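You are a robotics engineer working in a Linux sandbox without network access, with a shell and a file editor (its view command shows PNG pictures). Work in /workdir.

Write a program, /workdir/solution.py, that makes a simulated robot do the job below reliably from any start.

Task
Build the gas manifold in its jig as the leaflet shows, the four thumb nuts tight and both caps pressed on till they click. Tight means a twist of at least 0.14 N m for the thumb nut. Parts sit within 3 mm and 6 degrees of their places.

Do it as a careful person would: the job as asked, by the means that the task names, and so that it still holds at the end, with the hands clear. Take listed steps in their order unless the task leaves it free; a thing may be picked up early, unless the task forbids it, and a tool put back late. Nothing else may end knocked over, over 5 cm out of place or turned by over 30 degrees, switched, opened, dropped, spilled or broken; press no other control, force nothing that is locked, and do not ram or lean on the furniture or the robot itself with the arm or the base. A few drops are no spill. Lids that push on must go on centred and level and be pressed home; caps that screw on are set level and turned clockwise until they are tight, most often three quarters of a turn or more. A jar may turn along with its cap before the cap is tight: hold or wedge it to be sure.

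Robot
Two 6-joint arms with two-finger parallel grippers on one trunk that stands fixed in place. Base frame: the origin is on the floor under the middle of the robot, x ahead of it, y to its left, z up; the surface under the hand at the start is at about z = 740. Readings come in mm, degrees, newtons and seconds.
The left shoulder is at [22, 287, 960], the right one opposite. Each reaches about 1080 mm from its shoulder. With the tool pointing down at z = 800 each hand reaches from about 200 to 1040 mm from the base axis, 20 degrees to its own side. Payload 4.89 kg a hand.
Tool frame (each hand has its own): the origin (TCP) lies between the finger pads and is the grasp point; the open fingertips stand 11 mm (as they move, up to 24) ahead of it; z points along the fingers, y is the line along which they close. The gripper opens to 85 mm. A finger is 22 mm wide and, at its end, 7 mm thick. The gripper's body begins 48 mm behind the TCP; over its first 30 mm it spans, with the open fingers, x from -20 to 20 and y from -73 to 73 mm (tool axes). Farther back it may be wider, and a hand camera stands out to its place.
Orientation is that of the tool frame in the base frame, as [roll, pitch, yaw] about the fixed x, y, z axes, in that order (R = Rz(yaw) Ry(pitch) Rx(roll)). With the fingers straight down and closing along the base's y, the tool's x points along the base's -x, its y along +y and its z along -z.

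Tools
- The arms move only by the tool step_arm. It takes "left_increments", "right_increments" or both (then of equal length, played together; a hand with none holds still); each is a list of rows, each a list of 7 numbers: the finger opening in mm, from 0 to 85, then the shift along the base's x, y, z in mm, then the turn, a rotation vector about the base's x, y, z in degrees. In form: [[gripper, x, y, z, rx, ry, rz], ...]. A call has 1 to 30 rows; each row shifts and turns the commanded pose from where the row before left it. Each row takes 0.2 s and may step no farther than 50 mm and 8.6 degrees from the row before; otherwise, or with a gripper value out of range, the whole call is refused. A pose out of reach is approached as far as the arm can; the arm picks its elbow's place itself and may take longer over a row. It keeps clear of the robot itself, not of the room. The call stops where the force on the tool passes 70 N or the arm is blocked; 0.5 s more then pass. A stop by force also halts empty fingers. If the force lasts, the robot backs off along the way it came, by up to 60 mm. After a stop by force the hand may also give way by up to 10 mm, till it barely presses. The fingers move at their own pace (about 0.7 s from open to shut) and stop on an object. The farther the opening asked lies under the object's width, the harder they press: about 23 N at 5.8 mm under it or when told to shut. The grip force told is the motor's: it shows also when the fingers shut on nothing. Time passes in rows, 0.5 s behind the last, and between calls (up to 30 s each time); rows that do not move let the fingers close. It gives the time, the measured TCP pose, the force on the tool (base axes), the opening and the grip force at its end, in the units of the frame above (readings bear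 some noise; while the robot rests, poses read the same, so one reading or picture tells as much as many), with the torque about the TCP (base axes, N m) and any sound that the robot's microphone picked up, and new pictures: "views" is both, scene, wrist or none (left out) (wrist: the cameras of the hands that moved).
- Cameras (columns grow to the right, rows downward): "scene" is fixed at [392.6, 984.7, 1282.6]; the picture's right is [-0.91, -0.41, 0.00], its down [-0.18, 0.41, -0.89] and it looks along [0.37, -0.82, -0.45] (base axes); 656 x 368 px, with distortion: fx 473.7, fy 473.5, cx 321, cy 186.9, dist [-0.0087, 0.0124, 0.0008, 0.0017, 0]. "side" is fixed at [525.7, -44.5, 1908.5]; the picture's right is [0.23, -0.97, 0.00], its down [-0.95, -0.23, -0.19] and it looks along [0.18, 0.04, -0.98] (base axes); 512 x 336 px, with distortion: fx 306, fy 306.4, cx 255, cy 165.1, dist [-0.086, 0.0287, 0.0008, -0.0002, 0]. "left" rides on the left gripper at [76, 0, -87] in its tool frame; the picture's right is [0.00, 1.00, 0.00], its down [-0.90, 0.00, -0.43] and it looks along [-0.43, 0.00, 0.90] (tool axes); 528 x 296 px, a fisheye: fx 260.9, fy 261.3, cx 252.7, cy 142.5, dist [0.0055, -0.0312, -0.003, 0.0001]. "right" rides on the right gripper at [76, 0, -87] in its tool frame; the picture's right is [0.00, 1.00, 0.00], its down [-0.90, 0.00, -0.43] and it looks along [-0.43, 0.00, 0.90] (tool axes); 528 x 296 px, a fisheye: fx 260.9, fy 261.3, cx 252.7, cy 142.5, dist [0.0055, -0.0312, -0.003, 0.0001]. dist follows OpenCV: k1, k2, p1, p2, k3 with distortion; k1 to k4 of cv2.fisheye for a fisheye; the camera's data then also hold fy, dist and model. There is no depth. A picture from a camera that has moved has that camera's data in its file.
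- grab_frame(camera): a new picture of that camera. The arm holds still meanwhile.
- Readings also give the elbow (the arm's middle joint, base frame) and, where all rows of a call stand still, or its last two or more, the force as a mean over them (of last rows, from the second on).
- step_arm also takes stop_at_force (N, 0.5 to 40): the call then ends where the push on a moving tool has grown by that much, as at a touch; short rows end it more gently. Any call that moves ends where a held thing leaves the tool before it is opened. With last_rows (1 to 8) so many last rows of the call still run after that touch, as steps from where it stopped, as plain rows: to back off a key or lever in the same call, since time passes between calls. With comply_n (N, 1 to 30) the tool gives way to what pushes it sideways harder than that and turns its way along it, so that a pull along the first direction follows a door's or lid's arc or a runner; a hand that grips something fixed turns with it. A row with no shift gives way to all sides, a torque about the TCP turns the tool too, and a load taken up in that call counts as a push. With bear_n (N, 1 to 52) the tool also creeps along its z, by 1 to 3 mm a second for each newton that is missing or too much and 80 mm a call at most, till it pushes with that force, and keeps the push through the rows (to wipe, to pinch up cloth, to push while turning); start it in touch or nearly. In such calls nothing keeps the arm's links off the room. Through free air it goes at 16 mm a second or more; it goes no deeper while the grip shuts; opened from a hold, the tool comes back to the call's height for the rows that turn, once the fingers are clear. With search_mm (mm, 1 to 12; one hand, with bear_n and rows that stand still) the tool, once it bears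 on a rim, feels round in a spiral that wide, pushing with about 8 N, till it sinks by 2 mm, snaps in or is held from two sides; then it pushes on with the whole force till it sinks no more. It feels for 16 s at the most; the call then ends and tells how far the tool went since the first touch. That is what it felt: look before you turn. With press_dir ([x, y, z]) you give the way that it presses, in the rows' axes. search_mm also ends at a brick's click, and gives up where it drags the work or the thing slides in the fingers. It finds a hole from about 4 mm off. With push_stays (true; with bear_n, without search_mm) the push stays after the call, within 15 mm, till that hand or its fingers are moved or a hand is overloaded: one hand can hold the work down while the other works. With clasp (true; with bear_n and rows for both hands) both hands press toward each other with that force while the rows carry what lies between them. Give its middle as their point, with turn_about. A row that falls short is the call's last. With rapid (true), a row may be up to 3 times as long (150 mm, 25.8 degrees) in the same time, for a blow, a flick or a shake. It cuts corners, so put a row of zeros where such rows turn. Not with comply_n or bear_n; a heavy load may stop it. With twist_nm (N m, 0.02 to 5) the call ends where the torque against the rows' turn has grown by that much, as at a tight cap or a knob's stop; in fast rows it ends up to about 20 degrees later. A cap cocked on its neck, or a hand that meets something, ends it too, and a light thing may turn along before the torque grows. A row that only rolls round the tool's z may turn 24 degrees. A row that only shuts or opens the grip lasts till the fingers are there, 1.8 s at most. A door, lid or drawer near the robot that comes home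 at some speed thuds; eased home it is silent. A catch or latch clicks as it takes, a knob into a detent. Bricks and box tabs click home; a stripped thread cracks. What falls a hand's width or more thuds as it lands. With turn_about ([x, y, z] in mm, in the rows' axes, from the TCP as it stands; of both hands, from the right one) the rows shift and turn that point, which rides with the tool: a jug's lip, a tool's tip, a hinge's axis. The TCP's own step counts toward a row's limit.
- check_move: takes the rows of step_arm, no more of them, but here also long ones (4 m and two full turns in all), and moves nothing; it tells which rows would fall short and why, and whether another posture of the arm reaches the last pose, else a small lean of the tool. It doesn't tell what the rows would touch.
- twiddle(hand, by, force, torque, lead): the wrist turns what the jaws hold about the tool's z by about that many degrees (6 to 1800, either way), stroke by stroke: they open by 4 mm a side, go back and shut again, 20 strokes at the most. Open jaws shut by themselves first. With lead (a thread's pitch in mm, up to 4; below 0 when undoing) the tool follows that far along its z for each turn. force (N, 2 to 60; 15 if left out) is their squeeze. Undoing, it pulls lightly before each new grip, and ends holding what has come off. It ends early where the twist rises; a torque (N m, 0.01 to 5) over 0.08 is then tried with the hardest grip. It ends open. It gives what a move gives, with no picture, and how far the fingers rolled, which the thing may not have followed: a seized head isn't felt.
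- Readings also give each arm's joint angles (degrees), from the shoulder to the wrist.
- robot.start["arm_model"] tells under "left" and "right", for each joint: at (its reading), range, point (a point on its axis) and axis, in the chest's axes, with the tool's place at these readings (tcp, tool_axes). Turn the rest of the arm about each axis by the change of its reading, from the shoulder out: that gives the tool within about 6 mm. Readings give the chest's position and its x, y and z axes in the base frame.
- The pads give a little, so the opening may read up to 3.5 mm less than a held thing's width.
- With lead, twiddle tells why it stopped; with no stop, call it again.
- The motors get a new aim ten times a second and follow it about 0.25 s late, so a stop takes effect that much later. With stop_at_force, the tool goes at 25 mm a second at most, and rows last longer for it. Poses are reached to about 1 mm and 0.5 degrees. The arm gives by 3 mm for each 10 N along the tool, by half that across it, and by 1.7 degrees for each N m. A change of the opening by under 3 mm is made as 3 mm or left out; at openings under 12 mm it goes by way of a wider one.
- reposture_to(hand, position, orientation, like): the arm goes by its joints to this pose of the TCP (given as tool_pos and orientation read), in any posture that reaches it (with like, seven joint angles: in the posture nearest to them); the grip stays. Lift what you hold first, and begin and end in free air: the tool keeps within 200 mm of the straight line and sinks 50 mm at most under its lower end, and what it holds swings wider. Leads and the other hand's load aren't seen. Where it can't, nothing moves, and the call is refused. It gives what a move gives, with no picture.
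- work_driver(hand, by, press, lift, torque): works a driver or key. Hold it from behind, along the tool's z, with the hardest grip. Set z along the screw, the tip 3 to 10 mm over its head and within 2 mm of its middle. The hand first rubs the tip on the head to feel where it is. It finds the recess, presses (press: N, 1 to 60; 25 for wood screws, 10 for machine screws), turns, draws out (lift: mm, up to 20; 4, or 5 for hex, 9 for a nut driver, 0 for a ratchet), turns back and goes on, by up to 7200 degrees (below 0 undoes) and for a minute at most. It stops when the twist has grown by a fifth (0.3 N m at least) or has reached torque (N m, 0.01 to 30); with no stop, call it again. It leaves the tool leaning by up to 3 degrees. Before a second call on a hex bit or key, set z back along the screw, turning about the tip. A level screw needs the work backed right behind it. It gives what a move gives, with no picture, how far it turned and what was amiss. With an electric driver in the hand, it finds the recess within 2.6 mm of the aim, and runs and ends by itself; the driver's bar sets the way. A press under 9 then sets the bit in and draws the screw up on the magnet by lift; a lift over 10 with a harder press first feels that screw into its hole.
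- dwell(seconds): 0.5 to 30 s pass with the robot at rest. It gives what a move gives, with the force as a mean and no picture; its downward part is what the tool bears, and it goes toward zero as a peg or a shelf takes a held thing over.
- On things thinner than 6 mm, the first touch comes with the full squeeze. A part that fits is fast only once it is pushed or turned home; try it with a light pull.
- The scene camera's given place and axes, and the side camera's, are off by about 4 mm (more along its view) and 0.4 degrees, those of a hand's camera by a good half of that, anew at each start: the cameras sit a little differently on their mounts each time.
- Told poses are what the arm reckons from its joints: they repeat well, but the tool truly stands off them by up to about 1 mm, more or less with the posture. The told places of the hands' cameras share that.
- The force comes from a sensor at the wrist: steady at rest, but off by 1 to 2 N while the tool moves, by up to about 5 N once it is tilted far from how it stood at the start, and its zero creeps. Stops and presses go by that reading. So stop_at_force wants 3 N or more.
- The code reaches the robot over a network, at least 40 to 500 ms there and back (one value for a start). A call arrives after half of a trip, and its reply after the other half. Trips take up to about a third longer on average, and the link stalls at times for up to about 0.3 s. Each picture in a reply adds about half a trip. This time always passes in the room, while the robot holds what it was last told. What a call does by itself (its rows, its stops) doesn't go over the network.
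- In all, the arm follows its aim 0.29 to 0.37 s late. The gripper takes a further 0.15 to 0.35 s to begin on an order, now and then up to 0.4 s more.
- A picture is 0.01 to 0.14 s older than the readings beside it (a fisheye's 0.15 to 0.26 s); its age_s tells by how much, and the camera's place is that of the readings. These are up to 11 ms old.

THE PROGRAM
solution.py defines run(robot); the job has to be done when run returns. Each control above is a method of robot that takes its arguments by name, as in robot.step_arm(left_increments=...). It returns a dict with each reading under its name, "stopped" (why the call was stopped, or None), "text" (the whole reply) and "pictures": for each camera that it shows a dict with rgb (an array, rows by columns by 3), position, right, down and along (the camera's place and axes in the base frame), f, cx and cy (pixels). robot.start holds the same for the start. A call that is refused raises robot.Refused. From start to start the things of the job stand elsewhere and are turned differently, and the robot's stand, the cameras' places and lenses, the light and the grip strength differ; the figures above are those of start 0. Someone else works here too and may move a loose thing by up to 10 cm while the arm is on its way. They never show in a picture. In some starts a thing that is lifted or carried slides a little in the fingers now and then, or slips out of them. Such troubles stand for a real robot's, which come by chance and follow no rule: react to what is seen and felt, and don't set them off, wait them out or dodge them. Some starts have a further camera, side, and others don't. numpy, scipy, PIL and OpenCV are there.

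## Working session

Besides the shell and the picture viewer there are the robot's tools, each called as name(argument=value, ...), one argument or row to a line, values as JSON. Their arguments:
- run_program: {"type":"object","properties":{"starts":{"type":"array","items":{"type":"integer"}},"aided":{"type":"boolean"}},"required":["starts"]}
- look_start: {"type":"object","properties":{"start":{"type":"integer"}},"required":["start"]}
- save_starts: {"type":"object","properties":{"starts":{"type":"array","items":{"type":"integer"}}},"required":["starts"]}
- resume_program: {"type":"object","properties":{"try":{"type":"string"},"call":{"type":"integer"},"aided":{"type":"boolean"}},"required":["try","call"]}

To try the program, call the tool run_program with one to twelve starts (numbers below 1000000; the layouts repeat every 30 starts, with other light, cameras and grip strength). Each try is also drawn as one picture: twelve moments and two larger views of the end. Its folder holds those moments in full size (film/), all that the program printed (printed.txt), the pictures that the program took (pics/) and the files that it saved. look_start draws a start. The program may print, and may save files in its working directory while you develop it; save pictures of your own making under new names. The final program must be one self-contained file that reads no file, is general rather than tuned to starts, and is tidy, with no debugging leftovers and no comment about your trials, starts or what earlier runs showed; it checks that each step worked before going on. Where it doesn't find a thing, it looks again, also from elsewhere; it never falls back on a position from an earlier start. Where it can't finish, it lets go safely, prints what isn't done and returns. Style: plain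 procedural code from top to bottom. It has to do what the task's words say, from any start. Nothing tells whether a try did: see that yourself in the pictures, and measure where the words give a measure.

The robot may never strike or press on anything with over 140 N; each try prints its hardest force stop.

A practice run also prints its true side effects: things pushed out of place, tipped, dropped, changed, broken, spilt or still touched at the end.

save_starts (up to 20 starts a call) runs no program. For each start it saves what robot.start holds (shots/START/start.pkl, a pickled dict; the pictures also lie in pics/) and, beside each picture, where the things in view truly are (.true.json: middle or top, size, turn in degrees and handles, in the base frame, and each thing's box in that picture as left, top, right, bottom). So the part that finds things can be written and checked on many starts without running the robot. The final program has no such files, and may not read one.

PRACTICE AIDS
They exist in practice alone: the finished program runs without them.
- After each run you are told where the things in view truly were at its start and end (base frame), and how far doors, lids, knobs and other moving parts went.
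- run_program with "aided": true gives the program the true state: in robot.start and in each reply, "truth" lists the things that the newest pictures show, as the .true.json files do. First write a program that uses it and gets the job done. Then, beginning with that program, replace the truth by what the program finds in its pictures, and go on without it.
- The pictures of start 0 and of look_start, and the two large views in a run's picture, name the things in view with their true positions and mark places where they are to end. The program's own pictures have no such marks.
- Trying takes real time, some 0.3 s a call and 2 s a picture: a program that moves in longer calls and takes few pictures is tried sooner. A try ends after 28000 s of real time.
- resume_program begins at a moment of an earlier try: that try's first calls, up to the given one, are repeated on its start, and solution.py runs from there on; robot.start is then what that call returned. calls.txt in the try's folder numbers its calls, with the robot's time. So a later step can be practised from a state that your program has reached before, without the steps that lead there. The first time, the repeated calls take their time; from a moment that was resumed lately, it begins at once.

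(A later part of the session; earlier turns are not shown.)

run_program(
  starts=[2,3,4,5,7,8,12,14,15,16,17,19],
  aided=true,
)

```text
start 2: the program ran to its end; ended at 92 s after 47 calls; force stops 0; side effects: none; picture: runs/015_start2/film.png
truly, at the start (base frame, mm): manifold pipe middle [911.0, 26.0, 773.0], turned -89.0 degrees; stud valve middle [738.0, 302.0, 760.0], turned 75.0 degrees; spigot seal middle [814.0, -265.0, 764.0], turned -90.0 degrees; pipe saddle middle [988.0, -444.0, 752.0], turned -161.0 degrees; stud valve middle [786.0, 496.0, 760.0], turned -155.0 degrees; spigot seal middle [814.0, -305.0, 764.0], turned -90.0 degrees; pipe saddle middle [1038.0, -256.0, 752.0], turned 63.0 degrees; stud valve middle [688.0, 151.0, 760.0], turned -44.0 degrees; spigot seal middle [814.0, -345.0, 764.0], turned -90.0 degrees; pipe saddle middle [754.0, -469.0, 752.0], turned 7.0 degrees; stud valve middle [926.0, 291.0, 760.0], turned -53.0 degrees; spigot seal middle [814.0, -385.0, 764.0], turned -90.0 degrees; pipe saddle middle [661.0, -427.0, 752.0], turned -62.0 degrees; thumb nut middle [654.0, -258.0, 749.0], turned 131.0 degrees; thumb nut middle [864.0, -470.0, 749.0], turned -77.0 degrees; thumb nut middle [702.0, -316.0, 749.0], turned -140.0 degrees
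truly, at the end (base frame, mm): manifold pipe middle [911.0, 26.0, 773.0], turned -89.0 degrees; stud valve middle [738.0, 302.0, 760.0], turned 75.0 degrees; pipe saddle middle [988.0, -444.0, 752.0], turned -161.0 degrees; stud valve middle [786.0, 496.0, 760.0], turned -155.0 degrees; pipe saddle middle [1038.0, -256.0, 752.0], turned 63.0 degrees; stud valve middle [688.0, 151.0, 760.0], turned -44.0 degrees; pipe saddle middle [754.0, -469.0, 752.0], turned 7.0 degrees; stud valve middle [926.0, 291.0, 760.0], turned -53.0 degrees; pipe saddle middle [661.0, -427.0, 752.0], turned -62.0 degrees; thumb nut middle [654.0, -258.0, 749.0], turned 131.0 degrees; thumb nut middle [864.0, -470.0, 749.0], turned -77.0 degrees; thumb nut middle [702.0, -316.0, 749.0], turned -140.0 degrees; thumb nut middle [638.0, -125.0, 749.0], turned 166.0 degrees; inlet dust cap middle [660.0, 374.0, 749.0], turned 95.0 degrees; test point cap middle [802.0, 382.0, 748.0], turned 69.0 degrees; leaflet middle [1161.0, 64.0, 873.0], turned -97.0 degrees

sim 92 s, real 138 s, cpu 17, pics 22

start 3: the program ran to its end; ended at 89 s after 47 calls; force stops 0; side effects: none; picture: runs/015_start3/film.png
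truly, at the start (base frame, mm): manifold pipe middle [929.0, 211.0, 773.0], turned -87.0 degrees; stud valve middle [653.0, 126.0, 760.0], turned -158.0 degrees; pipe saddle middle [740.0, -245.0, 752.0], turned 147.0 degrees; stud valve middle [715.0, 313.0, 760.0], turned -14.0 degrees; pipe saddle middle [750.0, -351.0, 752.0], turned -64.0 degrees; stud valve middle [778.0, 447.0, 760.0], turned 177.0 degrees; pipe saddle middle [671.0, -144.0, 752.0], turned 112.0 degrees; stud valve middle [675.0, 460.0, 760.0], turned 131.0 degrees; pipe saddle middle [670.0, -337.0, 752.0], turned -63.0 degrees; thumb nut middle [1032.0, -227.0, 749.0], turned 10.0 degrees; thumb nut middle [675.0, -56.0, 749.0], turned 55.0 degrees; thumb nut middle [783.0, -435.0, 749.0], turned -129.0 degrees; thumb nut middle [973.0, -255.0, 749.0], turned 35.0 degrees; inlet dust cap middle [830.0, 538.0, 749.0], turned -173.0 degrees; test point cap middle [870.0, 444.0, 748.0], turned -166.0 degrees
truly, at the end (base frame, mm): manifold pipe middle [929.0, 211.0, 773.0], turned -87.0 degrees; stud valve middle [653.0, 126.0, 760.0], turned -158.0 degrees; pipe saddle middle [740.0, -245.0, 752.0], turned 147.0 degrees; stud valve middle [715.0, 313.0, 760.0], turned -14.0 degrees; pipe saddle middle [750.0, -351.0, 752.0], turned -64.0 degrees; stud valve middle [778.0, 447.0, 760.0], turned 177.0 degrees; pipe saddle middle [671.0, -144.0, 752.0], turned 112.0 degrees; stud valve middle [675.0, 460.0, 760.0], turned 131.0 degrees; pipe saddle middle [670.0, -337.0, 752.0], turned -63.0 degrees; thumb nut middle [1032.0, -227.0, 749.0], turned 10.0 degrees; thumb nut middle [675.0, -56.0, 749.0], turned 55.0 degrees; thumb nut middle [783.0, -435.0, 749.0], turned -129.0 degrees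; thumb nut middle [973.0, -255.0, 749.0], turned 35.0 degrees; inlet dust cap middle [830.0, 538.0, 749.0], turned -173.0 degrees; test point cap middle [870.0, 444.0, 748.0], turned -166.0 degrees; leaflet middle [1121.0, 55.0, 873.0], turned -93.0 degrees

sim 88 s, real 153 s, cpu 17, pics 22

start 4: the program ran to its end; ended at 94 s after 47 calls; force stops 0; side effects: none; picture: runs/015_start4/film.png
truly, at the start (base frame, mm): manifold pipe middle [930.0, 99.0, 773.0], turned -90.0 degrees; stud valve middle [748.0, 535.0, 760.0], turned 132.0 degrees; spigot seal middle [814.0, -165.0, 764.0], turned -90.0 degrees; pipe saddle middle [990.0, -76.0, 752.0], turned -1.0 degrees; stud valve middle [781.0, 380.0, 760.0], turned 92.0 degrees; spigot seal middle [814.0, -205.0, 764.0], turned -90.0 degrees; pipe saddle middle [727.0, -255.0, 752.0], turned -38.0 degrees; stud valve middle [709.0, 129.0, 760.0], turned 108.0 degrees; spigot seal middle [814.0, -245.0, 764.0], turned -90.0 degrees; pipe saddle middle [659.0, -170.0, 752.0], turned -179.0 degrees; stud valve middle [770.0, 436.0, 760.0], turned -100.0 degrees; spigot seal middle [814.0, -285.0, 764.0], turned -90.0 degrees; pipe saddle middle [904.0, -231.0, 752.0], turned -3.0 degrees; thumb nut middle [667.0, -270.0, 749.0], turned 86.0 degrees; thumb nut middle [764.0, -348.0, 749.0], turned -80.0 degrees; thumb nut middle [937.0, -377.0, 749.0], turned -102.0 degrees
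truly, at the end (base frame, mm): manifold pipe middle [930.0, 99.0, 773.0], turned -90.0 degrees; stud valve middle [748.0, 535.0, 760.0], turned 132.0 degrees; spigot seal middle [814.0, -165.0, 764.0], turned -90.0 degrees; pipe saddle middle [990.0, -76.0, 752.0], turned -1.0 degrees; stud valve middle [781.0, 380.0, 760.0], turned 92.0 degrees; spigot seal middle [814.0, -205.0, 764.0], turned -90.0 degrees; pipe saddle middle [727.0, -255.0, 752.0], turned -38.0 degrees; stud valve middle [709.0, 129.0, 760.0], turned 108.0 degrees; spigot seal middle [814.0, -245.0, 764.0], turned -90.0 degrees; pipe saddle middle [659.0, -170.0, 752.0], turned -179.0 degrees; stud valve middle [770.0, 436.0, 760.0], turned -100.0 degrees; spigot seal middle [814.0, -285.0, 764.0], turned -90.0 degrees; pipe saddle middle [904.0, -231.0, 752.0], turned -3.0 degrees; thumb nut middle [667.0, -270.0, 749.0], turned 86.0 degrees; thumb nut middle [764.0, -348.0, 749.0], turned -80.0 degrees; thumb nut middle [937.0, -377.0, 749.0], turned -102.0 degrees

sim 93 s, real 162 s, cpu 18, pics 22

start 5: the program ran to its end; ended at 103 s after 47 calls; force stops 0; side effects: none; picture: runs/015_start5/film.png
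truly, at the start (base frame, mm): manifold pipe middle [953.0, 151.0, 773.0], turned -88.0 degrees; stud valve middle [675.0, 326.0, 760.0], turned 123.0 degrees; pipe saddle middle [777.0, -302.0, 752.0], turned 148.0 degrees; stud valve middle [955.0, 419.0, 760.0], turned 55.0 degrees; pipe saddle middle [690.0, -19.0, 752.0], turned -93.0 degrees; stud valve middle [827.0, 416.0, 760.0], turned 111.0 degrees; pipe saddle middle [939.0, -280.0, 752.0], turned -159.0 degrees; stud valve middle [760.0, 531.0, 760.0], turned -108.0 degrees; spigot seal middle [814.0, -235.0, 764.0], turned -90.0 degrees; pipe saddle middle [673.0, 48.0, 752.0], turned 149.0 degrees; thumb nut middle [708.0, -294.0, 749.0], turned -173.0 degrees; thumb nut middle [905.0, 114.0, 749.0], turned -121.0 degrees; thumb nut middle [1019.0, -104.0, 749.0], turned -67.0 degrees; thumb nut middle [733.0, -115.0, 749.0], turned 124.0 degrees; inlet dust cap middle [693.0, 457.0, 749.0], turned 8.0 degrees; test point cap middle [952.0, 503.0, 748.0], turned -115.0 degrees
truly, at the end (base frame, mm): manifold pipe middle [953.0, 151.0, 773.0], turned -88.0 degrees; stud valve middle [675.0, 326.0, 760.0], turned 123.0 degrees; pipe saddle middle [777.0, -302.0, 752.0], turned 148.0 degrees; stud valve middle [955.0, 419.0, 760.0], turned 55.0 degrees; pipe saddle middle [690.0, -19.0, 752.0], turned -93.0 degrees; stud valve middle [827.0, 416.0, 760.0], turned 111.0 degrees; pipe saddle middle [939.0, -280.0, 752.0], turned -159.0 degrees; stud valve middle [760.0, 531.0, 760.0], turned -108.0 degrees; pipe saddle middle [673.0, 48.0, 752.0], turned 149.0 degrees; thumb nut middle [708.0, -294.0, 749.0], turned -173.0 degrees; thumb nut middle [905.0, 114.0, 749.0], turned -121.0 degrees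; thumb nut middle [1019.0, -104.0, 749.0], turned -67.0 degrees; thumb nut middle [733.0, -115.0, 749.0], turned 124.0 degrees; inlet dust cap middle [693.0, 457.0, 749.0], turned 8.0 degrees; test point cap middle [952.0, 503.0, 748.0], turned -115.0 degrees; leaflet middle [1132.0, 252.0, 873.0], turned -93.0 degrees

sim 103 s, real 162 s, cpu 17, pics 22

start 7: the program ran to its end; ended at 87 s after 47 calls; force stops 0; side effects: none; picture: runs/015_start7/film.png
truly, at the start (base frame, mm): manifold pipe middle [923.0, 73.0, 773.0], turned -93.0 degrees; stud valve middle [916.0, 385.0, 760.0], turned -23.0 degrees; spigot seal middle [814.0, -215.0, 764.0], turned -90.0 degrees; pipe saddle middle [957.0, -240.0, 752.0], turned -132.0 degrees; stud valve middle [679.0, 244.0, 760.0], turned 16.0 degrees; spigot seal middle [814.0, -255.0, 764.0], turned -90.0 degrees; pipe saddle middle [983.0, -390.0, 752.0], turned -151.0 degrees; stud valve middle [756.0, 566.0, 760.0], turned -122.0 degrees; spigot seal middle [814.0, -295.0, 764.0], turned -90.0 degrees; pipe saddle middle [687.0, -87.0, 752.0], turned 74.0 degrees; stud valve middle [673.0, 101.0, 760.0], turned -49.0 degrees; spigot seal middle [814.0, -335.0, 764.0], turned -90.0 degrees; pipe saddle middle [676.0, -146.0, 752.0], turned 60.0 degrees; thumb nut middle [868.0, -345.0, 757.0], turned -175.0 degrees; thumb nut middle [1028.0, -231.0, 749.0], turned 12.0 degrees; thumb nut middle [726.0, -216.0, 749.0], turned -117.0 degrees
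truly, at the end (base frame, mm): manifold pipe middle [923.0, 73.0, 773.0], turned -93.0 degrees; stud valve middle [916.0, 385.0, 760.0], turned -23.0 degrees; pipe saddle middle [957.0, -240.0, 752.0], turned -132.0 degrees; stud valve middle [679.0, 244.0, 760.0], turned 16.0 degrees; pipe saddle middle [983.0, -390.0, 752.0], turned -151.0 degrees; stud valve middle [756.0, 566.0, 760.0], turned -122.0 degrees; pipe saddle middle [687.0, -87.0, 752.0], turned 74.0 degrees; stud valve middle [673.0, 101.0, 760.0], turned -49.0 degrees; pipe saddle middle [676.0, -146.0, 752.0], turned 60.0 degrees; thumb nut middle [868.0, -345.0, 757.0], turned -175.0 degrees; thumb nut middle [1028.0, -231.0, 749.0], turned 12.0 degrees; thumb nut middle [726.0, -216.0, 749.0], turned -117.0 degrees; thumb nut middle [699.0, -271.0, 749.0], turned -160.0 degrees; inlet dust cap middle [751.0, 363.0, 749.0], turned 84.0 degrees; test point cap middle [854.0, 428.0, 748.0], turned -175.0 degrees; leaflet middle [1091.0, 166.0, 873.0], turned -86.0 degrees

sim 87 s, real 145 s, cpu 19, pics 22

start 8: the program ran to its end; ended at 94 s after 47 calls; force stops 0; side effects: none; picture: runs/015_start8/film.png
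truly, at the start (base frame, mm): manifold pipe middle [945.0, 90.0, 773.0], turned -96.0 degrees; stud valve middle [810.0, 437.0, 760.0], turned 169.0 degrees; pipe saddle middle [710.0, 1.0, 752.0], turned -177.0 degrees; stud valve middle [722.0, 333.0, 760.0], turned -33.0 degrees; pipe saddle middle [984.0, -255.0, 752.0], turned 44.0 degrees; stud valve middle [955.0, 363.0, 760.0], turned 144.0 degrees; spigot seal middle [814.0, -245.0, 764.0], turned -90.0 degrees; pipe saddle middle [684.0, 164.0, 752.0], turned 119.0 degrees; stud valve middle [798.0, 543.0, 760.0], turned 116.0 degrees; spigot seal middle [814.0, -285.0, 764.0], turned -90.0 degrees; pipe saddle middle [680.0, -193.0, 752.0], turned 39.0 degrees; thumb nut middle [661.0, -111.0, 749.0], turned -160.0 degrees; thumb nut middle [936.0, -159.0, 749.0], turned 84.0 degrees; thumb nut middle [1008.0, -160.0, 749.0], turned -82.0 degrees; thumb nut middle [870.0, -422.0, 749.0], turned 58.0 degrees; inlet dust cap middle [648.0, 330.0, 749.0], turned 37.0 degrees
truly, at the end (base frame, mm): manifold pipe middle [945.0, 90.0, 773.0], turned -96.0 degrees; stud valve middle [810.0, 437.0, 760.0], turned 169.0 degrees; spigot seal middle [814.0, -165.0, 764.0], turned -90.0 degrees; pipe saddle middle [710.0, 1.0, 752.0], turned -177.0 degrees; stud valve middle [722.0, 333.0, 760.0], turned -33.0 degrees; pipe saddle middle [984.0, -255.0, 752.0], turned 44.0 degrees; stud valve middle [955.0, 363.0, 760.0], turned 144.0 degrees; pipe saddle middle [684.0, 164.0, 752.0], turned 119.0 degrees; stud valve middle [798.0, 543.0, 760.0], turned 116.0 degrees; pipe saddle middle [680.0, -193.0, 752.0], turned 39.0 degrees; thumb nut middle [661.0, -111.0, 749.0], turned -160.0 degrees; thumb nut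 middle [936.0, -159.0, 749.0], turned 84.0 degrees; thumb nut middle [1008.0, -160.0, 749.0], turned -82.0 degrees; thumb nut middle [870.0, -422.0, 749.0], turned 58.0 degrees; inlet dust cap middle [648.0, 330.0, 749.0], turned 37.0 degrees; test point cap middle [749.0, 433.0, 748.0], turned -9.0 degrees

sim 93 s, real 150 s, cpu 18, pics 22

start 12: the program ran to its end; ended at 89 s after 47 calls; force stops 0; side effects: none; picture: runs/015_start12/film.png
truly, at the start (base frame, mm): manifold pipe middle [930.0, 132.0, 773.0], turned -90.0 degrees; stud valve middle [801.0, 432.0, 760.0], turned -112.0 degrees; spigot seal middle [814.0, -165.0, 764.0], turned -90.0 degrees; pipe saddle middle [683.0, -131.0, 752.0], turned 92.0 degrees; stud valve middle [695.0, 381.0, 760.0], turned 33.0 degrees; spigot seal middle [814.0, -205.0, 764.0], turned -90.0 degrees; pipe saddle middle [658.0, 118.0, 752.0], turned -116.0 degrees; stud valve middle [907.0, 502.0, 760.0], turned 88.0 degrees; spigot seal middle [814.0, -245.0, 764.0], turned -90.0 degrees; pipe saddle middle [738.0, -216.0, 752.0], turned 127.0 degrees; stud valve middle [686.0, 191.0, 760.0], turned 104.0 degrees; spigot seal middle [814.0, -285.0, 764.0], turned -90.0 degrees; pipe saddle middle [649.0, -267.0, 752.0], turned 146.0 degrees; thumb nut middle [979.0, 53.0, 749.0], turned 143.0 degrees; thumb nut middle [689.0, 17.0, 749.0], turned 137.0 degrees; thumb nut middle [652.0, -95.0, 749.0], turned -113.0 degrees
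truly, at the end (base frame, mm): manifold pipe middle [930.0, 132.0, 773.0], turned -90.0 degrees; stud valve middle [801.0, 432.0, 760.0], turned -112.0 degrees; spigot seal middle [814.0, -165.0, 764.0], turned -90.0 degrees; pipe saddle middle [683.0, -131.0, 752.0], turned 92.0 degrees; stud valve middle [695.0, 381.0, 760.0], turned 33.0 degrees; spigot seal middle [814.0, -205.0, 764.0], turned -90.0 degrees; pipe saddle middle [658.0, 118.0, 752.0], turned -116.0 degrees; stud valve middle [907.0, 502.0, 760.0], turned 88.0 degrees; spigot seal middle [814.0, -245.0, 764.0], turned -90.0 degrees; pipe saddle middle [738.0, -216.0, 752.0], turned 127.0 degrees; stud valve middle [686.0, 191.0, 760.0], turned 104.0 degrees; spigot seal middle [814.0, -285.0, 764.0], turned -90.0 degrees; pipe saddle middle [649.0, -267.0, 752.0], turned 146.0 degrees; thumb nut middle [979.0, 53.0, 749.0], turned 143.0 degrees; thumb nut middle [689.0, 17.0, 749.0], turned 137.0 degrees; thumb nut middle [652.0, -95.0, 749.0], turned -113.0 degrees

sim 89 s, real 149 s, cpu 19, pics 22

start 14: the program ran to its end; ended at 90 s after 47 calls; force stops 0; side effects: none; picture: runs/015_start14/film.png
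truly, at the start (base frame, mm): manifold pipe middle [980.0, 99.0, 773.0], turned -90.0 degrees; stud valve middle [766.0, 362.0, 760.0], turned 98.0 degrees; pipe saddle middle [743.0, 116.0, 752.0], turned -107.0 degrees; stud valve middle [727.0, 238.0, 760.0], turned -88.0 degrees; pipe saddle middle [699.0, -253.0, 752.0], turned -33.0 degrees; stud valve middle [1024.0, 388.0, 760.0], turned 26.0 degrees; pipe saddle middle [764.0, 26.0, 752.0], turned -4.0 degrees; stud valve middle [789.0, 544.0, 760.0], turned 28.0 degrees; pipe saddle middle [708.0, -155.0, 752.0], turned -23.0 degrees; thumb nut middle [775.0, -173.0, 749.0], turned 9.0 degrees; thumb nut middle [705.0, 50.0, 749.0], turned 171.0 degrees; thumb nut middle [1034.0, -93.0, 749.0], turned 71.0 degrees; thumb nut middle [711.0, -20.0, 749.0], turned -163.0 degrees; inlet dust cap middle [956.0, 422.0, 749.0], turned 156.0 degrees; test point cap middle [1039.0, 255.0, 748.0], turned -8.0 degrees
truly, at the end (base frame, mm): manifold pipe middle [980.0, 99.0, 773.0], turned -90.0 degrees; stud valve middle [766.0, 362.0, 760.0], turned 98.0 degrees; pipe saddle middle [743.0, 116.0, 752.0], turned -107.0 degrees; stud valve middle [727.0, 238.0, 760.0], turned -88.0 degrees; pipe saddle middle [699.0, -253.0, 752.0], turned -33.0 degrees; stud valve middle [1024.0, 388.0, 760.0], turned 26.0 degrees; pipe saddle middle [764.0, 26.0, 752.0], turned -4.0 degrees; stud valve middle [789.0, 544.0, 760.0], turned 28.0 degrees; pipe saddle middle [708.0, -155.0, 752.0], turned -23.0 degrees; thumb nut middle [775.0, -173.0, 749.0], turned 9.0 degrees; thumb nut middle [705.0, 50.0, 749.0], turned 171.0 degrees; thumb nut middle [1034.0, -93.0, 749.0], turned 71.0 degrees; thumb nut middle [711.0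, -20.0, 749.0], turned -163.0 degrees; inlet dust cap middle [956.0, 422.0, 749.0], turned 156.0 degrees; test point cap middle [1039.0, 255.0, 748.0], turned -8.0 degrees; leaflet middle [1172.0, 205.0, 873.0], turned -90.0 degrees

sim 90 s, real 140 s, cpu 16, pics 22

start 15: the program ran to its end; ended at 95 s after 47 calls; force stops 0; side effects: none; picture: runs/015_start15/film.png
truly, at the start (base frame, mm): manifold pipe middle [942.0, 88.0, 773.0], turned 94.0 degrees; stud valve middle [966.0, 410.0, 760.0], turned 143.0 degrees; spigot seal middle [814.0, -265.0, 764.0], turned -90.0 degrees; pipe saddle middle [842.0, -484.0, 752.0], turned 100.0 degrees; stud valve middle [865.0, 450.0, 760.0], turned 13.0 degrees; spigot seal middle [814.0, -305.0, 764.0], turned -90.0 degrees; pipe saddle middle [956.0, -233.0, 752.0], turned -150.0 degrees; stud valve middle [662.0, 203.0, 760.0], turned -48.0 degrees; spigot seal middle [814.0, -345.0, 764.0], turned -90.0 degrees; pipe saddle middle [682.0, -354.0, 752.0], turned 29.0 degrees; stud valve middle [813.0, 293.0, 760.0], turned 75.0 degrees; spigot seal middle [814.0, -385.0, 764.0], turned -90.0 degrees; pipe saddle middle [691.0, -48.0, 752.0], turned 148.0 degrees; thumb nut middle [676.0, -172.0, 749.0], turned -58.0 degrees; thumb nut middle [670.0, -248.0, 749.0], turned 102.0 degrees; thumb nut middle [850.0, -222.0, 749.0], turned 74.0 degrees
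truly, at the end (base frame, mm): manifold pipe middle [942.0, 88.0, 773.0], turned 94.0 degrees; stud valve middle [966.0, 410.0, 760.0], turned 143.0 degrees; spigot seal middle [814.0, -265.0, 764.0], turned -90.0 degrees; pipe saddle middle [842.0, -484.0, 752.0], turned 100.0 degrees; stud valve middle [865.0, 450.0, 760.0], turned 13.0 degrees; spigot seal middle [814.0, -305.0, 764.0], turned -90.0 degrees; pipe saddle middle [956.0, -233.0, 752.0], turned -150.0 degrees; stud valve middle [662.0, 203.0, 760.0], turned -48.0 degrees; spigot seal middle [814.0, -345.0, 764.0], turned -90.0 degrees; pipe saddle middle [682.0, -354.0, 752.0], turned 29.0 degrees; stud valve middle [813.0, 293.0, 760.0], turned 75.0 degrees; spigot seal middle [814.0, -385.0, 764.0], turned -90.0 degrees; pipe saddle middle [691.0, -48.0, 752.0], turned 148.0 degrees; thumb nut middle [676.0, -172.0, 749.0], turned -58.0 degrees; thumb nut middle [670.0, -248.0, 749.0], turned 102.0 degrees; thumb nut middle [850.0, -222.0, 749.0], turned 74.0 degrees

sim 95 s, real 142 s, cpu 16, pics 22

start 16: the program ran to its end; ended at 92 s after 47 calls; force stops 0; side effects: none; picture: runs/015_start16/film.png
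truly, at the start (base frame, mm): manifold pipe middle [941.0, 93.0, 773.0], turned 102.0 degrees; stud valve middle [669.0, 369.0, 760.0], turned -70.0 degrees; pipe saddle middle [677.0, 34.0, 752.0], turned 163.0 degrees; stud valve middle [645.0, 514.0, 760.0], turned -44.0 degrees; pipe saddle middle [1001.0, -247.0, 752.0], turned -140.0 degrees; stud valve middle [726.0, 551.0, 760.0], turned 0.0 degrees; spigot seal middle [814.0, -245.0, 764.0], turned -90.0 degrees; pipe saddle middle [693.0, -105.0, 752.0], turned -129.0 degrees; stud valve middle [937.0, 390.0, 760.0], turned -62.0 degrees; spigot seal middle [814.0, -285.0, 764.0], turned -90.0 degrees; pipe saddle middle [737.0, -244.0, 752.0], turned -138.0 degrees; thumb nut middle [659.0, 106.0, 749.0], turned -149.0 degrees; thumb nut middle [810.0, -130.0, 749.0], turned -105.0 degrees; thumb nut middle [918.0, -161.0, 749.0], turned -168.0 degrees; thumb nut middle [691.0, -352.0, 749.0], turned 163.0 degrees; inlet dust cap middle [803.0, 427.0, 749.0], turned -19.0 degrees
truly, at the end (base frame, mm): manifold pipe middle [941.0, 93.0, 773.0], turned 102.0 degrees; stud valve middle [669.0, 369.0, 760.0], turned -70.0 degrees; pipe saddle middle [677.0, 34.0, 752.0], turned 163.0 degrees; stud valve middle [645.0, 514.0, 760.0], turned -44.0 degrees; pipe saddle middle [1001.0, -247.0, 752.0], turned -140.0 degrees; stud valve middle [726.0, 551.0, 760.0], turned 0.0 degrees; pipe saddle middle [693.0, -105.0, 752.0], turned -129.0 degrees; stud valve middle [937.0, 390.0, 760.0], turned -62.0 degrees; pipe saddle middle [737.0, -244.0, 752.0], turned -138.0 degrees; thumb nut middle [659.0, 106.0, 749.0], turned -149.0 degrees; thumb nut middle [810.0, -130.0, 749.0], turned -105.0 degrees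; thumb nut middle [918.0, -161.0, 749.0], turned -168.0 degrees; thumb nut middle [691.0, -352.0, 749.0], turned 163.0 degrees; inlet dust cap middle [803.0, 427.0, 749.0], turned -19.0 degrees; test point cap middle [655.0, 206.0, 748.0], turned 41.0 degrees; leaflet middle [1149.0, 166.0, 873.0], turned -81.0 degrees

sim 92 s, real 138 s, cpu 16, pics 22

start 17: the program ran to its end; ended at 92 s after 47 calls; force stops 0; side effects: none; picture: runs/015_start17/film.png
truly, at the start (base frame, mm): manifold pipe middle [963.0, -60.0, 773.0], turned -89.0 degrees; stud valve middle [734.0, 298.0, 760.0], turned 65.0 degrees; spigot seal middle [814.0, -265.0, 764.0], turned -90.0 degrees; pipe saddle middle [654.0, 85.0, 752.0], turned -55.0 degrees; stud valve middle [746.0, 420.0, 760.0], turned 55.0 degrees; spigot seal middle [814.0, -305.0, 764.0], turned -90.0 degrees; pipe saddle middle [772.0, -445.0, 752.0], turned -108.0 degrees; stud valve middle [699.0, 193.0, 760.0], turned -66.0 degrees; spigot seal middle [814.0, -345.0, 764.0], turned -90.0 degrees; pipe saddle middle [1024.0, -311.0, 752.0], turned -169.0 degrees; stud valve middle [899.0, 394.0, 760.0], turned -142.0 degrees; spigot seal middle [814.0, -385.0, 764.0], turned -90.0 degrees; pipe saddle middle [673.0, -355.0, 752.0], turned 169.0 degrees; thumb nut middle [744.0, -399.0, 749.0], turned -73.0 degrees; thumb nut middle [667.0, -189.0, 749.0], turned 161.0 degrees; thumb nut middle [882.0, -190.0, 749.0], turned -135.0 degrees
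truly, at the end (base frame, mm): manifold pipe middle [963.0, -60.0, 773.0], turned -89.0 degrees; stud valve middle [734.0, 298.0, 760.0], turned 65.0 degrees; spigot seal middle [814.0, -265.0, 764.0], turned -90.0 degrees; pipe saddle middle [654.0, 85.0, 752.0], turned -55.0 degrees; stud valve middle [746.0, 420.0, 760.0], turned 55.0 degrees; spigot seal middle [814.0, -305.0, 764.0], turned -90.0 degrees; pipe saddle middle [772.0, -445.0, 752.0], turned -108.0 degrees; stud valve middle [699.0, 193.0, 760.0], turned -66.0 degrees; spigot seal middle [814.0, -345.0, 764.0], turned -90.0 degrees; pipe saddle middle [1024.0, -311.0, 752.0], turned -169.0 degrees; stud valve middle [899.0, 394.0, 760.0], turned -142.0 degrees; spigot seal middle [814.0, -385.0, 764.0], turned -90.0 degrees; pipe saddle middle [673.0, -355.0, 752.0], turned 169.0 degrees; thumb nut middle [744.0, -399.0, 749.0], turned -73.0 degrees; thumb nut middle [667.0, -189.0, 749.0], turned 161.0 degrees; thumb nut middle [882.0, -190.0, 749.0], turned -135.0 degrees

sim 92 s, real 148 s, cpu 18, pics 22

start 19: the program ran to its end; ended at 92 s after 47 calls; force stops 0; side effects: none; picture: runs/015_start19/film.png
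truly, at the start (base frame, mm): manifold pipe middle [967.0, 10.0, 773.0], turned 98.0 degrees; stud valve middle [688.0, 416.0, 760.0], turned 22.0 degrees; spigot seal middle [814.0, -165.0, 764.0], turned -90.0 degrees; pipe saddle middle [793.0, -388.0, 752.0], turned -23.0 degrees; stud valve middle [935.0, 319.0, 760.0], turned 76.0 degrees; spigot seal middle [814.0, -205.0, 764.0], turned -90.0 degrees; pipe saddle middle [761.0, -122.0, 752.0], turned 81.0 degrees; stud valve middle [671.0, 117.0, 760.0], turned -126.0 degrees; spigot seal middle [814.0, -245.0, 764.0], turned -90.0 degrees; pipe saddle middle [694.0, -339.0, 752.0], turned 1.0 degrees; stud valve middle [679.0, 246.0, 760.0], turned 147.0 degrees; spigot seal middle [814.0, -285.0, 764.0], turned -90.0 degrees; pipe saddle middle [976.0, -234.0, 752.0], turned -71.0 degrees; thumb nut middle [631.0, -189.0, 749.0], turned -170.0 degrees; thumb nut middle [679.0, 6.0, 749.0], turned 83.0 degrees; thumb nut middle [726.0, -262.0, 749.0], turned -153.0 degrees
truly, at the end (base frame, mm): manifold pipe middle [967.0, 10.0, 773.0], turned 98.0 degrees; stud valve middle [688.0, 416.0, 760.0], turned 22.0 degrees; pipe saddle middle [793.0, -388.0, 752.0], turned -23.0 degrees; stud valve middle [935.0, 319.0, 760.0], turned 76.0 degrees; spigot seal middle [814.0, -205.0, 764.0], turned -90.0 degrees; pipe saddle middle [761.0, -122.0, 752.0], turned 81.0 degrees; stud valve middle [671.0, 117.0, 760.0], turned -126.0 degrees; spigot seal middle [814.0, -245.0, 764.0], turned -90.0 degrees; pipe saddle middle [694.0, -339.0, 752.0], turned 1.0 degrees; stud valve middle [679.0, 246.0, 760.0], turned 147.0 degrees; spigot seal middle [814.0, -285.0, 764.0], turned -90.0 degrees; pipe saddle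 middle [976.0, -234.0, 752.0], turned -71.0 degrees; thumb nut middle [631.0, -189.0, 749.0], turned -170.0 degrees; thumb nut middle [679.0, 6.0, 749.0], turned 83.0 degrees; thumb nut middle [726.0, -262.0, 749.0], turned -153.0 degrees; thumb nut middle [699.0, -187.0, 749.0], turned -109.0 degrees

sim 92 s, real 159 s, cpu 19, pics 22
```

run_program(
  starts=[21,22,23,25,27,29],
  aided=true,
)

```text
start 21: the program ran to its end; ended at 88 s after 47 calls; force stops 0; side effects: none; picture: runs/016_start21/film.png
truly, at the start (base frame, mm): manifold pipe middle [956.0, 79.0, 773.0], turned 96.0 degrees; stud valve middle [683.0, 51.0, 760.0], turned -162.0 degrees; pipe saddle middle [945.0, -301.0, 752.0], turned -57.0 degrees; stud valve middle [665.0, 199.0, 760.0], turned 57.0 degrees; pipe saddle middle [978.0, -237.0, 752.0], turned -148.0 degrees; stud valve middle [929.0, 542.0, 760.0], turned 62.0 degrees; pipe saddle middle [668.0, -411.0, 752.0], turned 100.0 degrees; stud valve middle [774.0, 337.0, 760.0], turned -107.0 degrees; pipe saddle middle [691.0, -119.0, 752.0], turned 111.0 degrees; thumb nut middle [737.0, -288.0, 749.0], turned -179.0 degrees; thumb nut middle [728.0, -412.0, 749.0], turned 148.0 degrees; thumb nut middle [674.0, -300.0, 749.0], turned -117.0 degrees; thumb nut middle [726.0, -186.0, 749.0], turned 126.0 degrees; inlet dust cap middle [910.0, 319.0, 749.0], turned 89.0 degrees; test point cap middle [851.0, 282.0, 748.0], turned 71.0 degrees
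truly, at the end (base frame, mm): manifold pipe middle [956.0, 79.0, 773.0], turned 96.0 degrees; stud valve middle [683.0, 51.0, 760.0], turned -162.0 degrees; pipe saddle middle [945.0, -301.0, 752.0], turned -57.0 degrees; stud valve middle [665.0, 199.0, 760.0], turned 57.0 degrees; pipe saddle middle [978.0, -237.0, 752.0], turned -148.0 degrees; stud valve middle [929.0, 542.0, 760.0], turned 62.0 degrees; pipe saddle middle [668.0, -411.0, 752.0], turned 100.0 degrees; stud valve middle [774.0, 337.0, 760.0], turned -107.0 degrees; pipe saddle middle [691.0, -119.0, 752.0], turned 111.0 degrees; thumb nut middle [737.0, -288.0, 749.0], turned -179.0 degrees; thumb nut middle [728.0, -412.0, 749.0], turned 148.0 degrees; thumb nut middle [674.0, -300.0, 749.0], turned -117.0 degrees; thumb nut middle [726.0, -186.0, 749.0], turned 126.0 degrees; inlet dust cap middle [910.0, 319.0, 749.0], turned 89.0 degrees; test point cap middle [851.0, 282.0, 748.0], turned 71.0 degrees; leaflet middle [1152.0, -27.0, 873.0], turned -83.0 degrees

sim 88 s, real 176 s, cpu 15, pics 22

start 22: the program ran to its end; ended at 91 s after 47 calls; force stops 0; side effects: none; picture: runs/016_start22/film.png
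truly, at the start (base frame, mm): manifold pipe middle [930.0, 49.0, 773.0], turned -90.0 degrees; stud valve middle [990.0, 148.0, 760.0], turned -5.0 degrees; pipe saddle middle [671.0, -117.0, 752.0], turned 145.0 degrees; stud valve middle [736.0, 383.0, 760.0], turned -61.0 degrees; pipe saddle middle [701.0, 60.0, 752.0], turned -136.0 degrees; stud valve middle [843.0, 500.0, 760.0], turned -14.0 degrees; pipe saddle middle [693.0, -444.0, 752.0], turned -43.0 degrees; stud valve middle [872.0, 319.0, 760.0], turned 138.0 degrees; pipe saddle middle [804.0, -176.0, 752.0], turned -109.0 degrees; thumb nut middle [951.0, -198.0, 749.0], turned -94.0 degrees; thumb nut middle [688.0, -366.0, 749.0], turned -151.0 degrees; thumb nut middle [947.0, -303.0, 749.0], turned 19.0 degrees; thumb nut middle [723.0, -236.0, 749.0], turned 131.0 degrees; inlet dust cap middle [1003.0, 479.0, 749.0], turned -90.0 degrees; test point cap middle [655.0, 237.0, 748.0], turned -35.0 degrees
truly, at the end (base frame, mm): manifold pipe middle [930.0, 49.0, 773.0], turned -90.0 degrees; stud valve middle [990.0, 148.0, 760.0], turned -5.0 degrees; pipe saddle middle [671.0, -117.0, 752.0], turned 145.0 degrees; stud valve middle [736.0, 383.0, 760.0], turned -61.0 degrees; pipe saddle middle [701.0, 60.0, 752.0], turned -136.0 degrees; stud valve middle [843.0, 500.0, 760.0], turned -14.0 degrees; pipe saddle middle [693.0, -444.0, 752.0], turned -43.0 degrees; stud valve middle [872.0, 319.0, 760.0], turned 138.0 degrees; pipe saddle middle [804.0, -176.0, 752.0], turned -109.0 degrees; thumb nut middle [951.0, -198.0, 749.0], turned -94.0 degrees; thumb nut middle [688.0, -366.0, 749.0], turned -151.0 degrees; thumb nut middle [947.0, -303.0, 749.0], turned 19.0 degrees;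 thumb nut middle [723.0, -236.0, 749.0], turned 131.0 degrees; inlet dust cap middle [1003.0, 479.0, 749.0], turned -90.0 degrees; test point cap middle [655.0, 237.0, 748.0], turned -35.0 degrees; leaflet middle [1136.0, 39.0, 873.0], turned -95.0 degrees

sim 91 s, real 218 s, cpu 19, pics 22

start 23: the program ran to its end; ended at 100 s after 47 calls; force stops 0; side effects: none; picture: runs/016_start23/film.png
truly, at the start (base frame, mm): manifold pipe middle [917.0, -19.0, 773.0], turned -89.0 degrees; stud valve middle [734.0, 268.0, 760.0], turned -85.0 degrees; pipe saddle middle [691.0, 71.0, 752.0], turned -83.0 degrees; stud valve middle [851.0, 388.0, 760.0], turned 83.0 degrees; pipe saddle middle [664.0, -89.0, 752.0], turned -137.0 degrees; stud valve middle [963.0, 469.0, 760.0], turned 117.0 degrees; pipe saddle middle [669.0, -177.0, 752.0], turned -132.0 degrees; stud valve middle [649.0, 366.0, 760.0], turned -179.0 degrees; pipe saddle middle [670.0, -364.0, 752.0], turned -44.0 degrees; thumb nut middle [942.0, -256.0, 749.0], turned -84.0 degrees; thumb nut middle [686.0, -275.0, 749.0], turned -135.0 degrees; thumb nut middle [769.0, -442.0, 749.0], turned 90.0 degrees; thumb nut middle [1005.0, -334.0, 749.0], turned 38.0 degrees; inlet dust cap middle [796.0, 332.0, 749.0], turned 47.0 degrees; test point cap middle [717.0, 376.0, 748.0], turned -104.0 degrees
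truly, at the end (base frame, mm): manifold pipe middle [917.0, -19.0, 773.0], turned -89.0 degrees; stud valve middle [734.0, 268.0, 760.0], turned -85.0 degrees; pipe saddle middle [691.0, 71.0, 752.0], turned -83.0 degrees; stud valve middle [851.0, 388.0, 760.0], turned 83.0 degrees; pipe saddle middle [664.0, -89.0, 752.0], turned -137.0 degrees; stud valve middle [963.0, 469.0, 760.0], turned 117.0 degrees; pipe saddle middle [669.0, -177.0, 752.0], turned -132.0 degrees; stud valve middle [649.0, 366.0, 760.0], turned -179.0 degrees; pipe saddle middle [670.0, -364.0, 752.0], turned -44.0 degrees; thumb nut middle [942.0, -256.0, 749.0], turned -84.0 degrees; thumb nut middle [686.0, -275.0, 749.0], turned -135.0 degrees; thumb nut middle [769.0, -442.0, 749.0], turned 90.0 degrees; thumb nut middle [1005.0, -334.0, 749.0], turned 38.0 degrees; inlet dust cap middle [796.0, 332.0, 749.0], turned 47.0 degrees; test point cap middle [717.0, 376.0, 748.0], turned -104.0 degrees; leaflet middle [1080.0, 50.0, 873.0], turned -87.0 degrees

sim 99 s, real 183 s, cpu 15, pics 22

start 25: the program ran to its end; ended at 93 s after 47 calls; force stops 0; side effects: none; picture: runs/016_start25/film.png
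truly, at the start (base frame, mm): manifold pipe middle [920.0, 160.0, 773.0], turned 94.0 degrees; stud valve middle [819.0, 310.0, 760.0], turned -124.0 degrees; spigot seal middle [814.0, -215.0, 764.0], turned -90.0 degrees; pipe saddle middle [688.0, -213.0, 752.0], turned -108.0 degrees; stud valve middle [773.0, 412.0, 760.0], turned -111.0 degrees; spigot seal middle [814.0, -255.0, 764.0], turned -90.0 degrees; pipe saddle middle [762.0, -406.0, 752.0], turned 83.0 degrees; stud valve middle [667.0, 91.0, 760.0], turned -141.0 degrees; spigot seal middle [814.0, -295.0, 764.0], turned -90.0 degrees; pipe saddle middle [848.0, -417.0, 752.0], turned 49.0 degrees; stud valve middle [950.0, 444.0, 760.0], turned 26.0 degrees; spigot seal middle [814.0, -335.0, 764.0], turned -90.0 degrees; pipe saddle middle [703.0, -145.0, 752.0], turned -31.0 degrees; thumb nut middle [956.0, -169.0, 749.0], turned 161.0 degrees; thumb nut middle [688.0, -61.0, 749.0], turned 92.0 degrees; thumb nut middle [895.0, -57.0, 749.0], turned 56.0 degrees
truly, at the end (base frame, mm): manifold pipe middle [920.0, 160.0, 773.0], turned 94.0 degrees; stud valve middle [819.0, 310.0, 760.0], turned -124.0 degrees; spigot seal middle [814.0, -215.0, 764.0], turned -90.0 degrees; pipe saddle middle [688.0, -213.0, 752.0], turned -108.0 degrees; stud valve middle [773.0, 412.0, 760.0], turned -111.0 degrees; spigot seal middle [814.0, -255.0, 764.0], turned -90.0 degrees; pipe saddle middle [762.0, -406.0, 752.0], turned 83.0 degrees; stud valve middle [667.0, 91.0, 760.0], turned -141.0 degrees; spigot seal middle [814.0, -295.0, 764.0], turned -90.0 degrees; pipe saddle middle [848.0, -417.0, 752.0], turned 49.0 degrees; stud valve middle [950.0, 444.0, 760.0], turned 26.0 degrees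; spigot seal middle [814.0, -335.0, 764.0], turned -90.0 degrees; pipe saddle middle [703.0, -145.0, 752.0], turned -31.0 degrees; thumb nut middle [956.0, -169.0, 749.0], turned 161.0 degrees; thumb nut middle [688.0, -61.0, 749.0], turned 92.0 degrees; thumb nut middle [895.0, -57.0, 749.0], turned 56.0 degrees

sim 92 s, real 213 s, cpu 17, pics 22

start 27: the program ran to its end; ended at 88 s after 47 calls; force stops 0; side effects: none; picture: runs/016_start27/film.png
truly, at the start (base frame, mm): manifold pipe middle [938.0, 91.0, 773.0], turned -90.0 degrees; stud valve middle [687.0, 397.0, 760.0], turned -73.0 degrees; spigot seal middle [814.0, -165.0, 764.0], turned -90.0 degrees; pipe saddle middle [1056.0, -106.0, 752.0], turned 57.0 degrees; stud valve middle [841.0, 414.0, 760.0], turned 162.0 degrees; spigot seal middle [814.0, -205.0, 764.0], turned -90.0 degrees; pipe saddle middle [698.0, -218.0, 752.0], turned -22.0 degrees; stud valve middle [725.0, 549.0, 760.0], turned 112.0 degrees; spigot seal middle [814.0, -245.0, 764.0], turned -90.0 degrees; pipe saddle middle [953.0, -178.0, 752.0], turned -171.0 degrees; stud valve middle [1018.0, 440.0, 760.0], turned -85.0 degrees; spigot seal middle [814.0, -285.0, 764.0], turned -90.0 degrees; pipe saddle middle [766.0, -385.0, 752.0], turned -3.0 degrees; thumb nut middle [912.0, -203.0, 757.0], turned -125.0 degrees; thumb nut middle [651.0, 22.0, 749.0], turned -165.0 degrees; thumb nut middle [701.0, -361.0, 749.0], turned -155.0 degrees
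truly, at the end (base frame, mm): manifold pipe middle [938.0, 91.0, 773.0], turned -90.0 degrees; stud valve middle [687.0, 397.0, 760.0], turned -73.0 degrees; spigot seal middle [814.0, -165.0, 764.0], turned -90.0 degrees; pipe saddle middle [1056.0, -106.0, 752.0], turned 57.0 degrees; stud valve middle [841.0, 414.0, 760.0], turned 162.0 degrees; spigot seal middle [814.0, -205.0, 764.0], turned -90.0 degrees; pipe saddle middle [698.0, -218.0, 752.0], turned -22.0 degrees; stud valve middle [725.0, 549.0, 760.0], turned 112.0 degrees; spigot seal middle [814.0, -245.0, 764.0], turned -90.0 degrees; pipe saddle middle [953.0, -178.0, 752.0], turned -171.0 degrees; stud valve middle [1018.0, 440.0, 760.0], turned -85.0 degrees; spigot seal middle [814.0, -285.0, 764.0], turned -90.0 degrees; pipe saddle middle [766.0, -385.0, 752.0], turned -3.0 degrees; thumb nut middle [912.0, -203.0, 757.0], turned -125.0 degrees; thumb nut middle [651.0, 22.0, 749.0], turned -165.0 degrees; thumb nut middle [701.0, -361.0, 749.0], turned -155.0 degrees

sim 88 s, real 211 s, cpu 19, pics 22

start 29: the program ran to its end; ended at 103 s after 47 calls; force stops 0; side effects: none; picture: runs/016_start29/film.png
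truly, at the start (base frame, mm): manifold pipe middle [917.0, 142.0, 773.0], turned -92.0 degrees; stud valve middle [688.0, 245.0, 760.0], turned -106.0 degrees; spigot seal middle [814.0, -165.0, 764.0], turned -90.0 degrees; pipe saddle middle [691.0, -132.0, 752.0], turned -82.0 degrees; stud valve middle [704.0, 440.0, 760.0], turned -120.0 degrees; spigot seal middle [814.0, -205.0, 764.0], turned -90.0 degrees; pipe saddle middle [734.0, -213.0, 752.0], turned 15.0 degrees; stud valve middle [943.0, 492.0, 760.0], turned 87.0 degrees; spigot seal middle [814.0, -245.0, 764.0], turned -90.0 degrees; pipe saddle middle [975.0, -209.0, 752.0], turned -86.0 degrees; stud valve middle [732.0, 335.0, 760.0], turned 140.0 degrees; spigot seal middle [814.0, -285.0, 764.0], turned -90.0 degrees; pipe saddle middle [879.0, -360.0, 752.0], turned -34.0 degrees; thumb nut middle [717.0, -274.0, 749.0], turned 75.0 degrees; thumb nut middle [1023.0, -269.0, 749.0], turned -141.0 degrees; thumb nut middle [949.0, -138.0, 749.0], turned 37.0 degrees
truly, at the end (base frame, mm): manifold pipe middle [917.0, 142.0, 773.0], turned -92.0 degrees; stud valve middle [688.0, 245.0, 760.0], turned -106.0 degrees; spigot seal middle [814.0, -165.0, 764.0], turned -90.0 degrees; pipe saddle middle [691.0, -132.0, 752.0], turned -82.0 degrees; stud valve middle [704.0, 440.0, 760.0], turned -120.0 degrees; spigot seal middle [814.0, -205.0, 764.0], turned -90.0 degrees; pipe saddle middle [734.0, -213.0, 752.0], turned 15.0 degrees; stud valve middle [943.0, 492.0, 760.0], turned 87.0 degrees; spigot seal middle [814.0, -245.0, 764.0], turned -90.0 degrees; pipe saddle middle [975.0, -209.0, 752.0], turned -86.0 degrees; stud valve middle [732.0, 335.0, 760.0], turned 140.0 degrees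; spigot seal middle [814.0, -285.0, 764.0], turned -90.0 degrees; pipe saddle middle [879.0, -360.0, 752.0], turned -34.0 degrees; thumb nut middle [717.0, -274.0, 749.0], turned 75.0 degrees; thumb nut middle [1023.0, -269.0, 749.0], turned -141.0 degrees; thumb nut middle [949.0, -138.0, 749.0], turned 37.0 degrees

sim 102 s, real 221 s, cpu 17, pics 22
```

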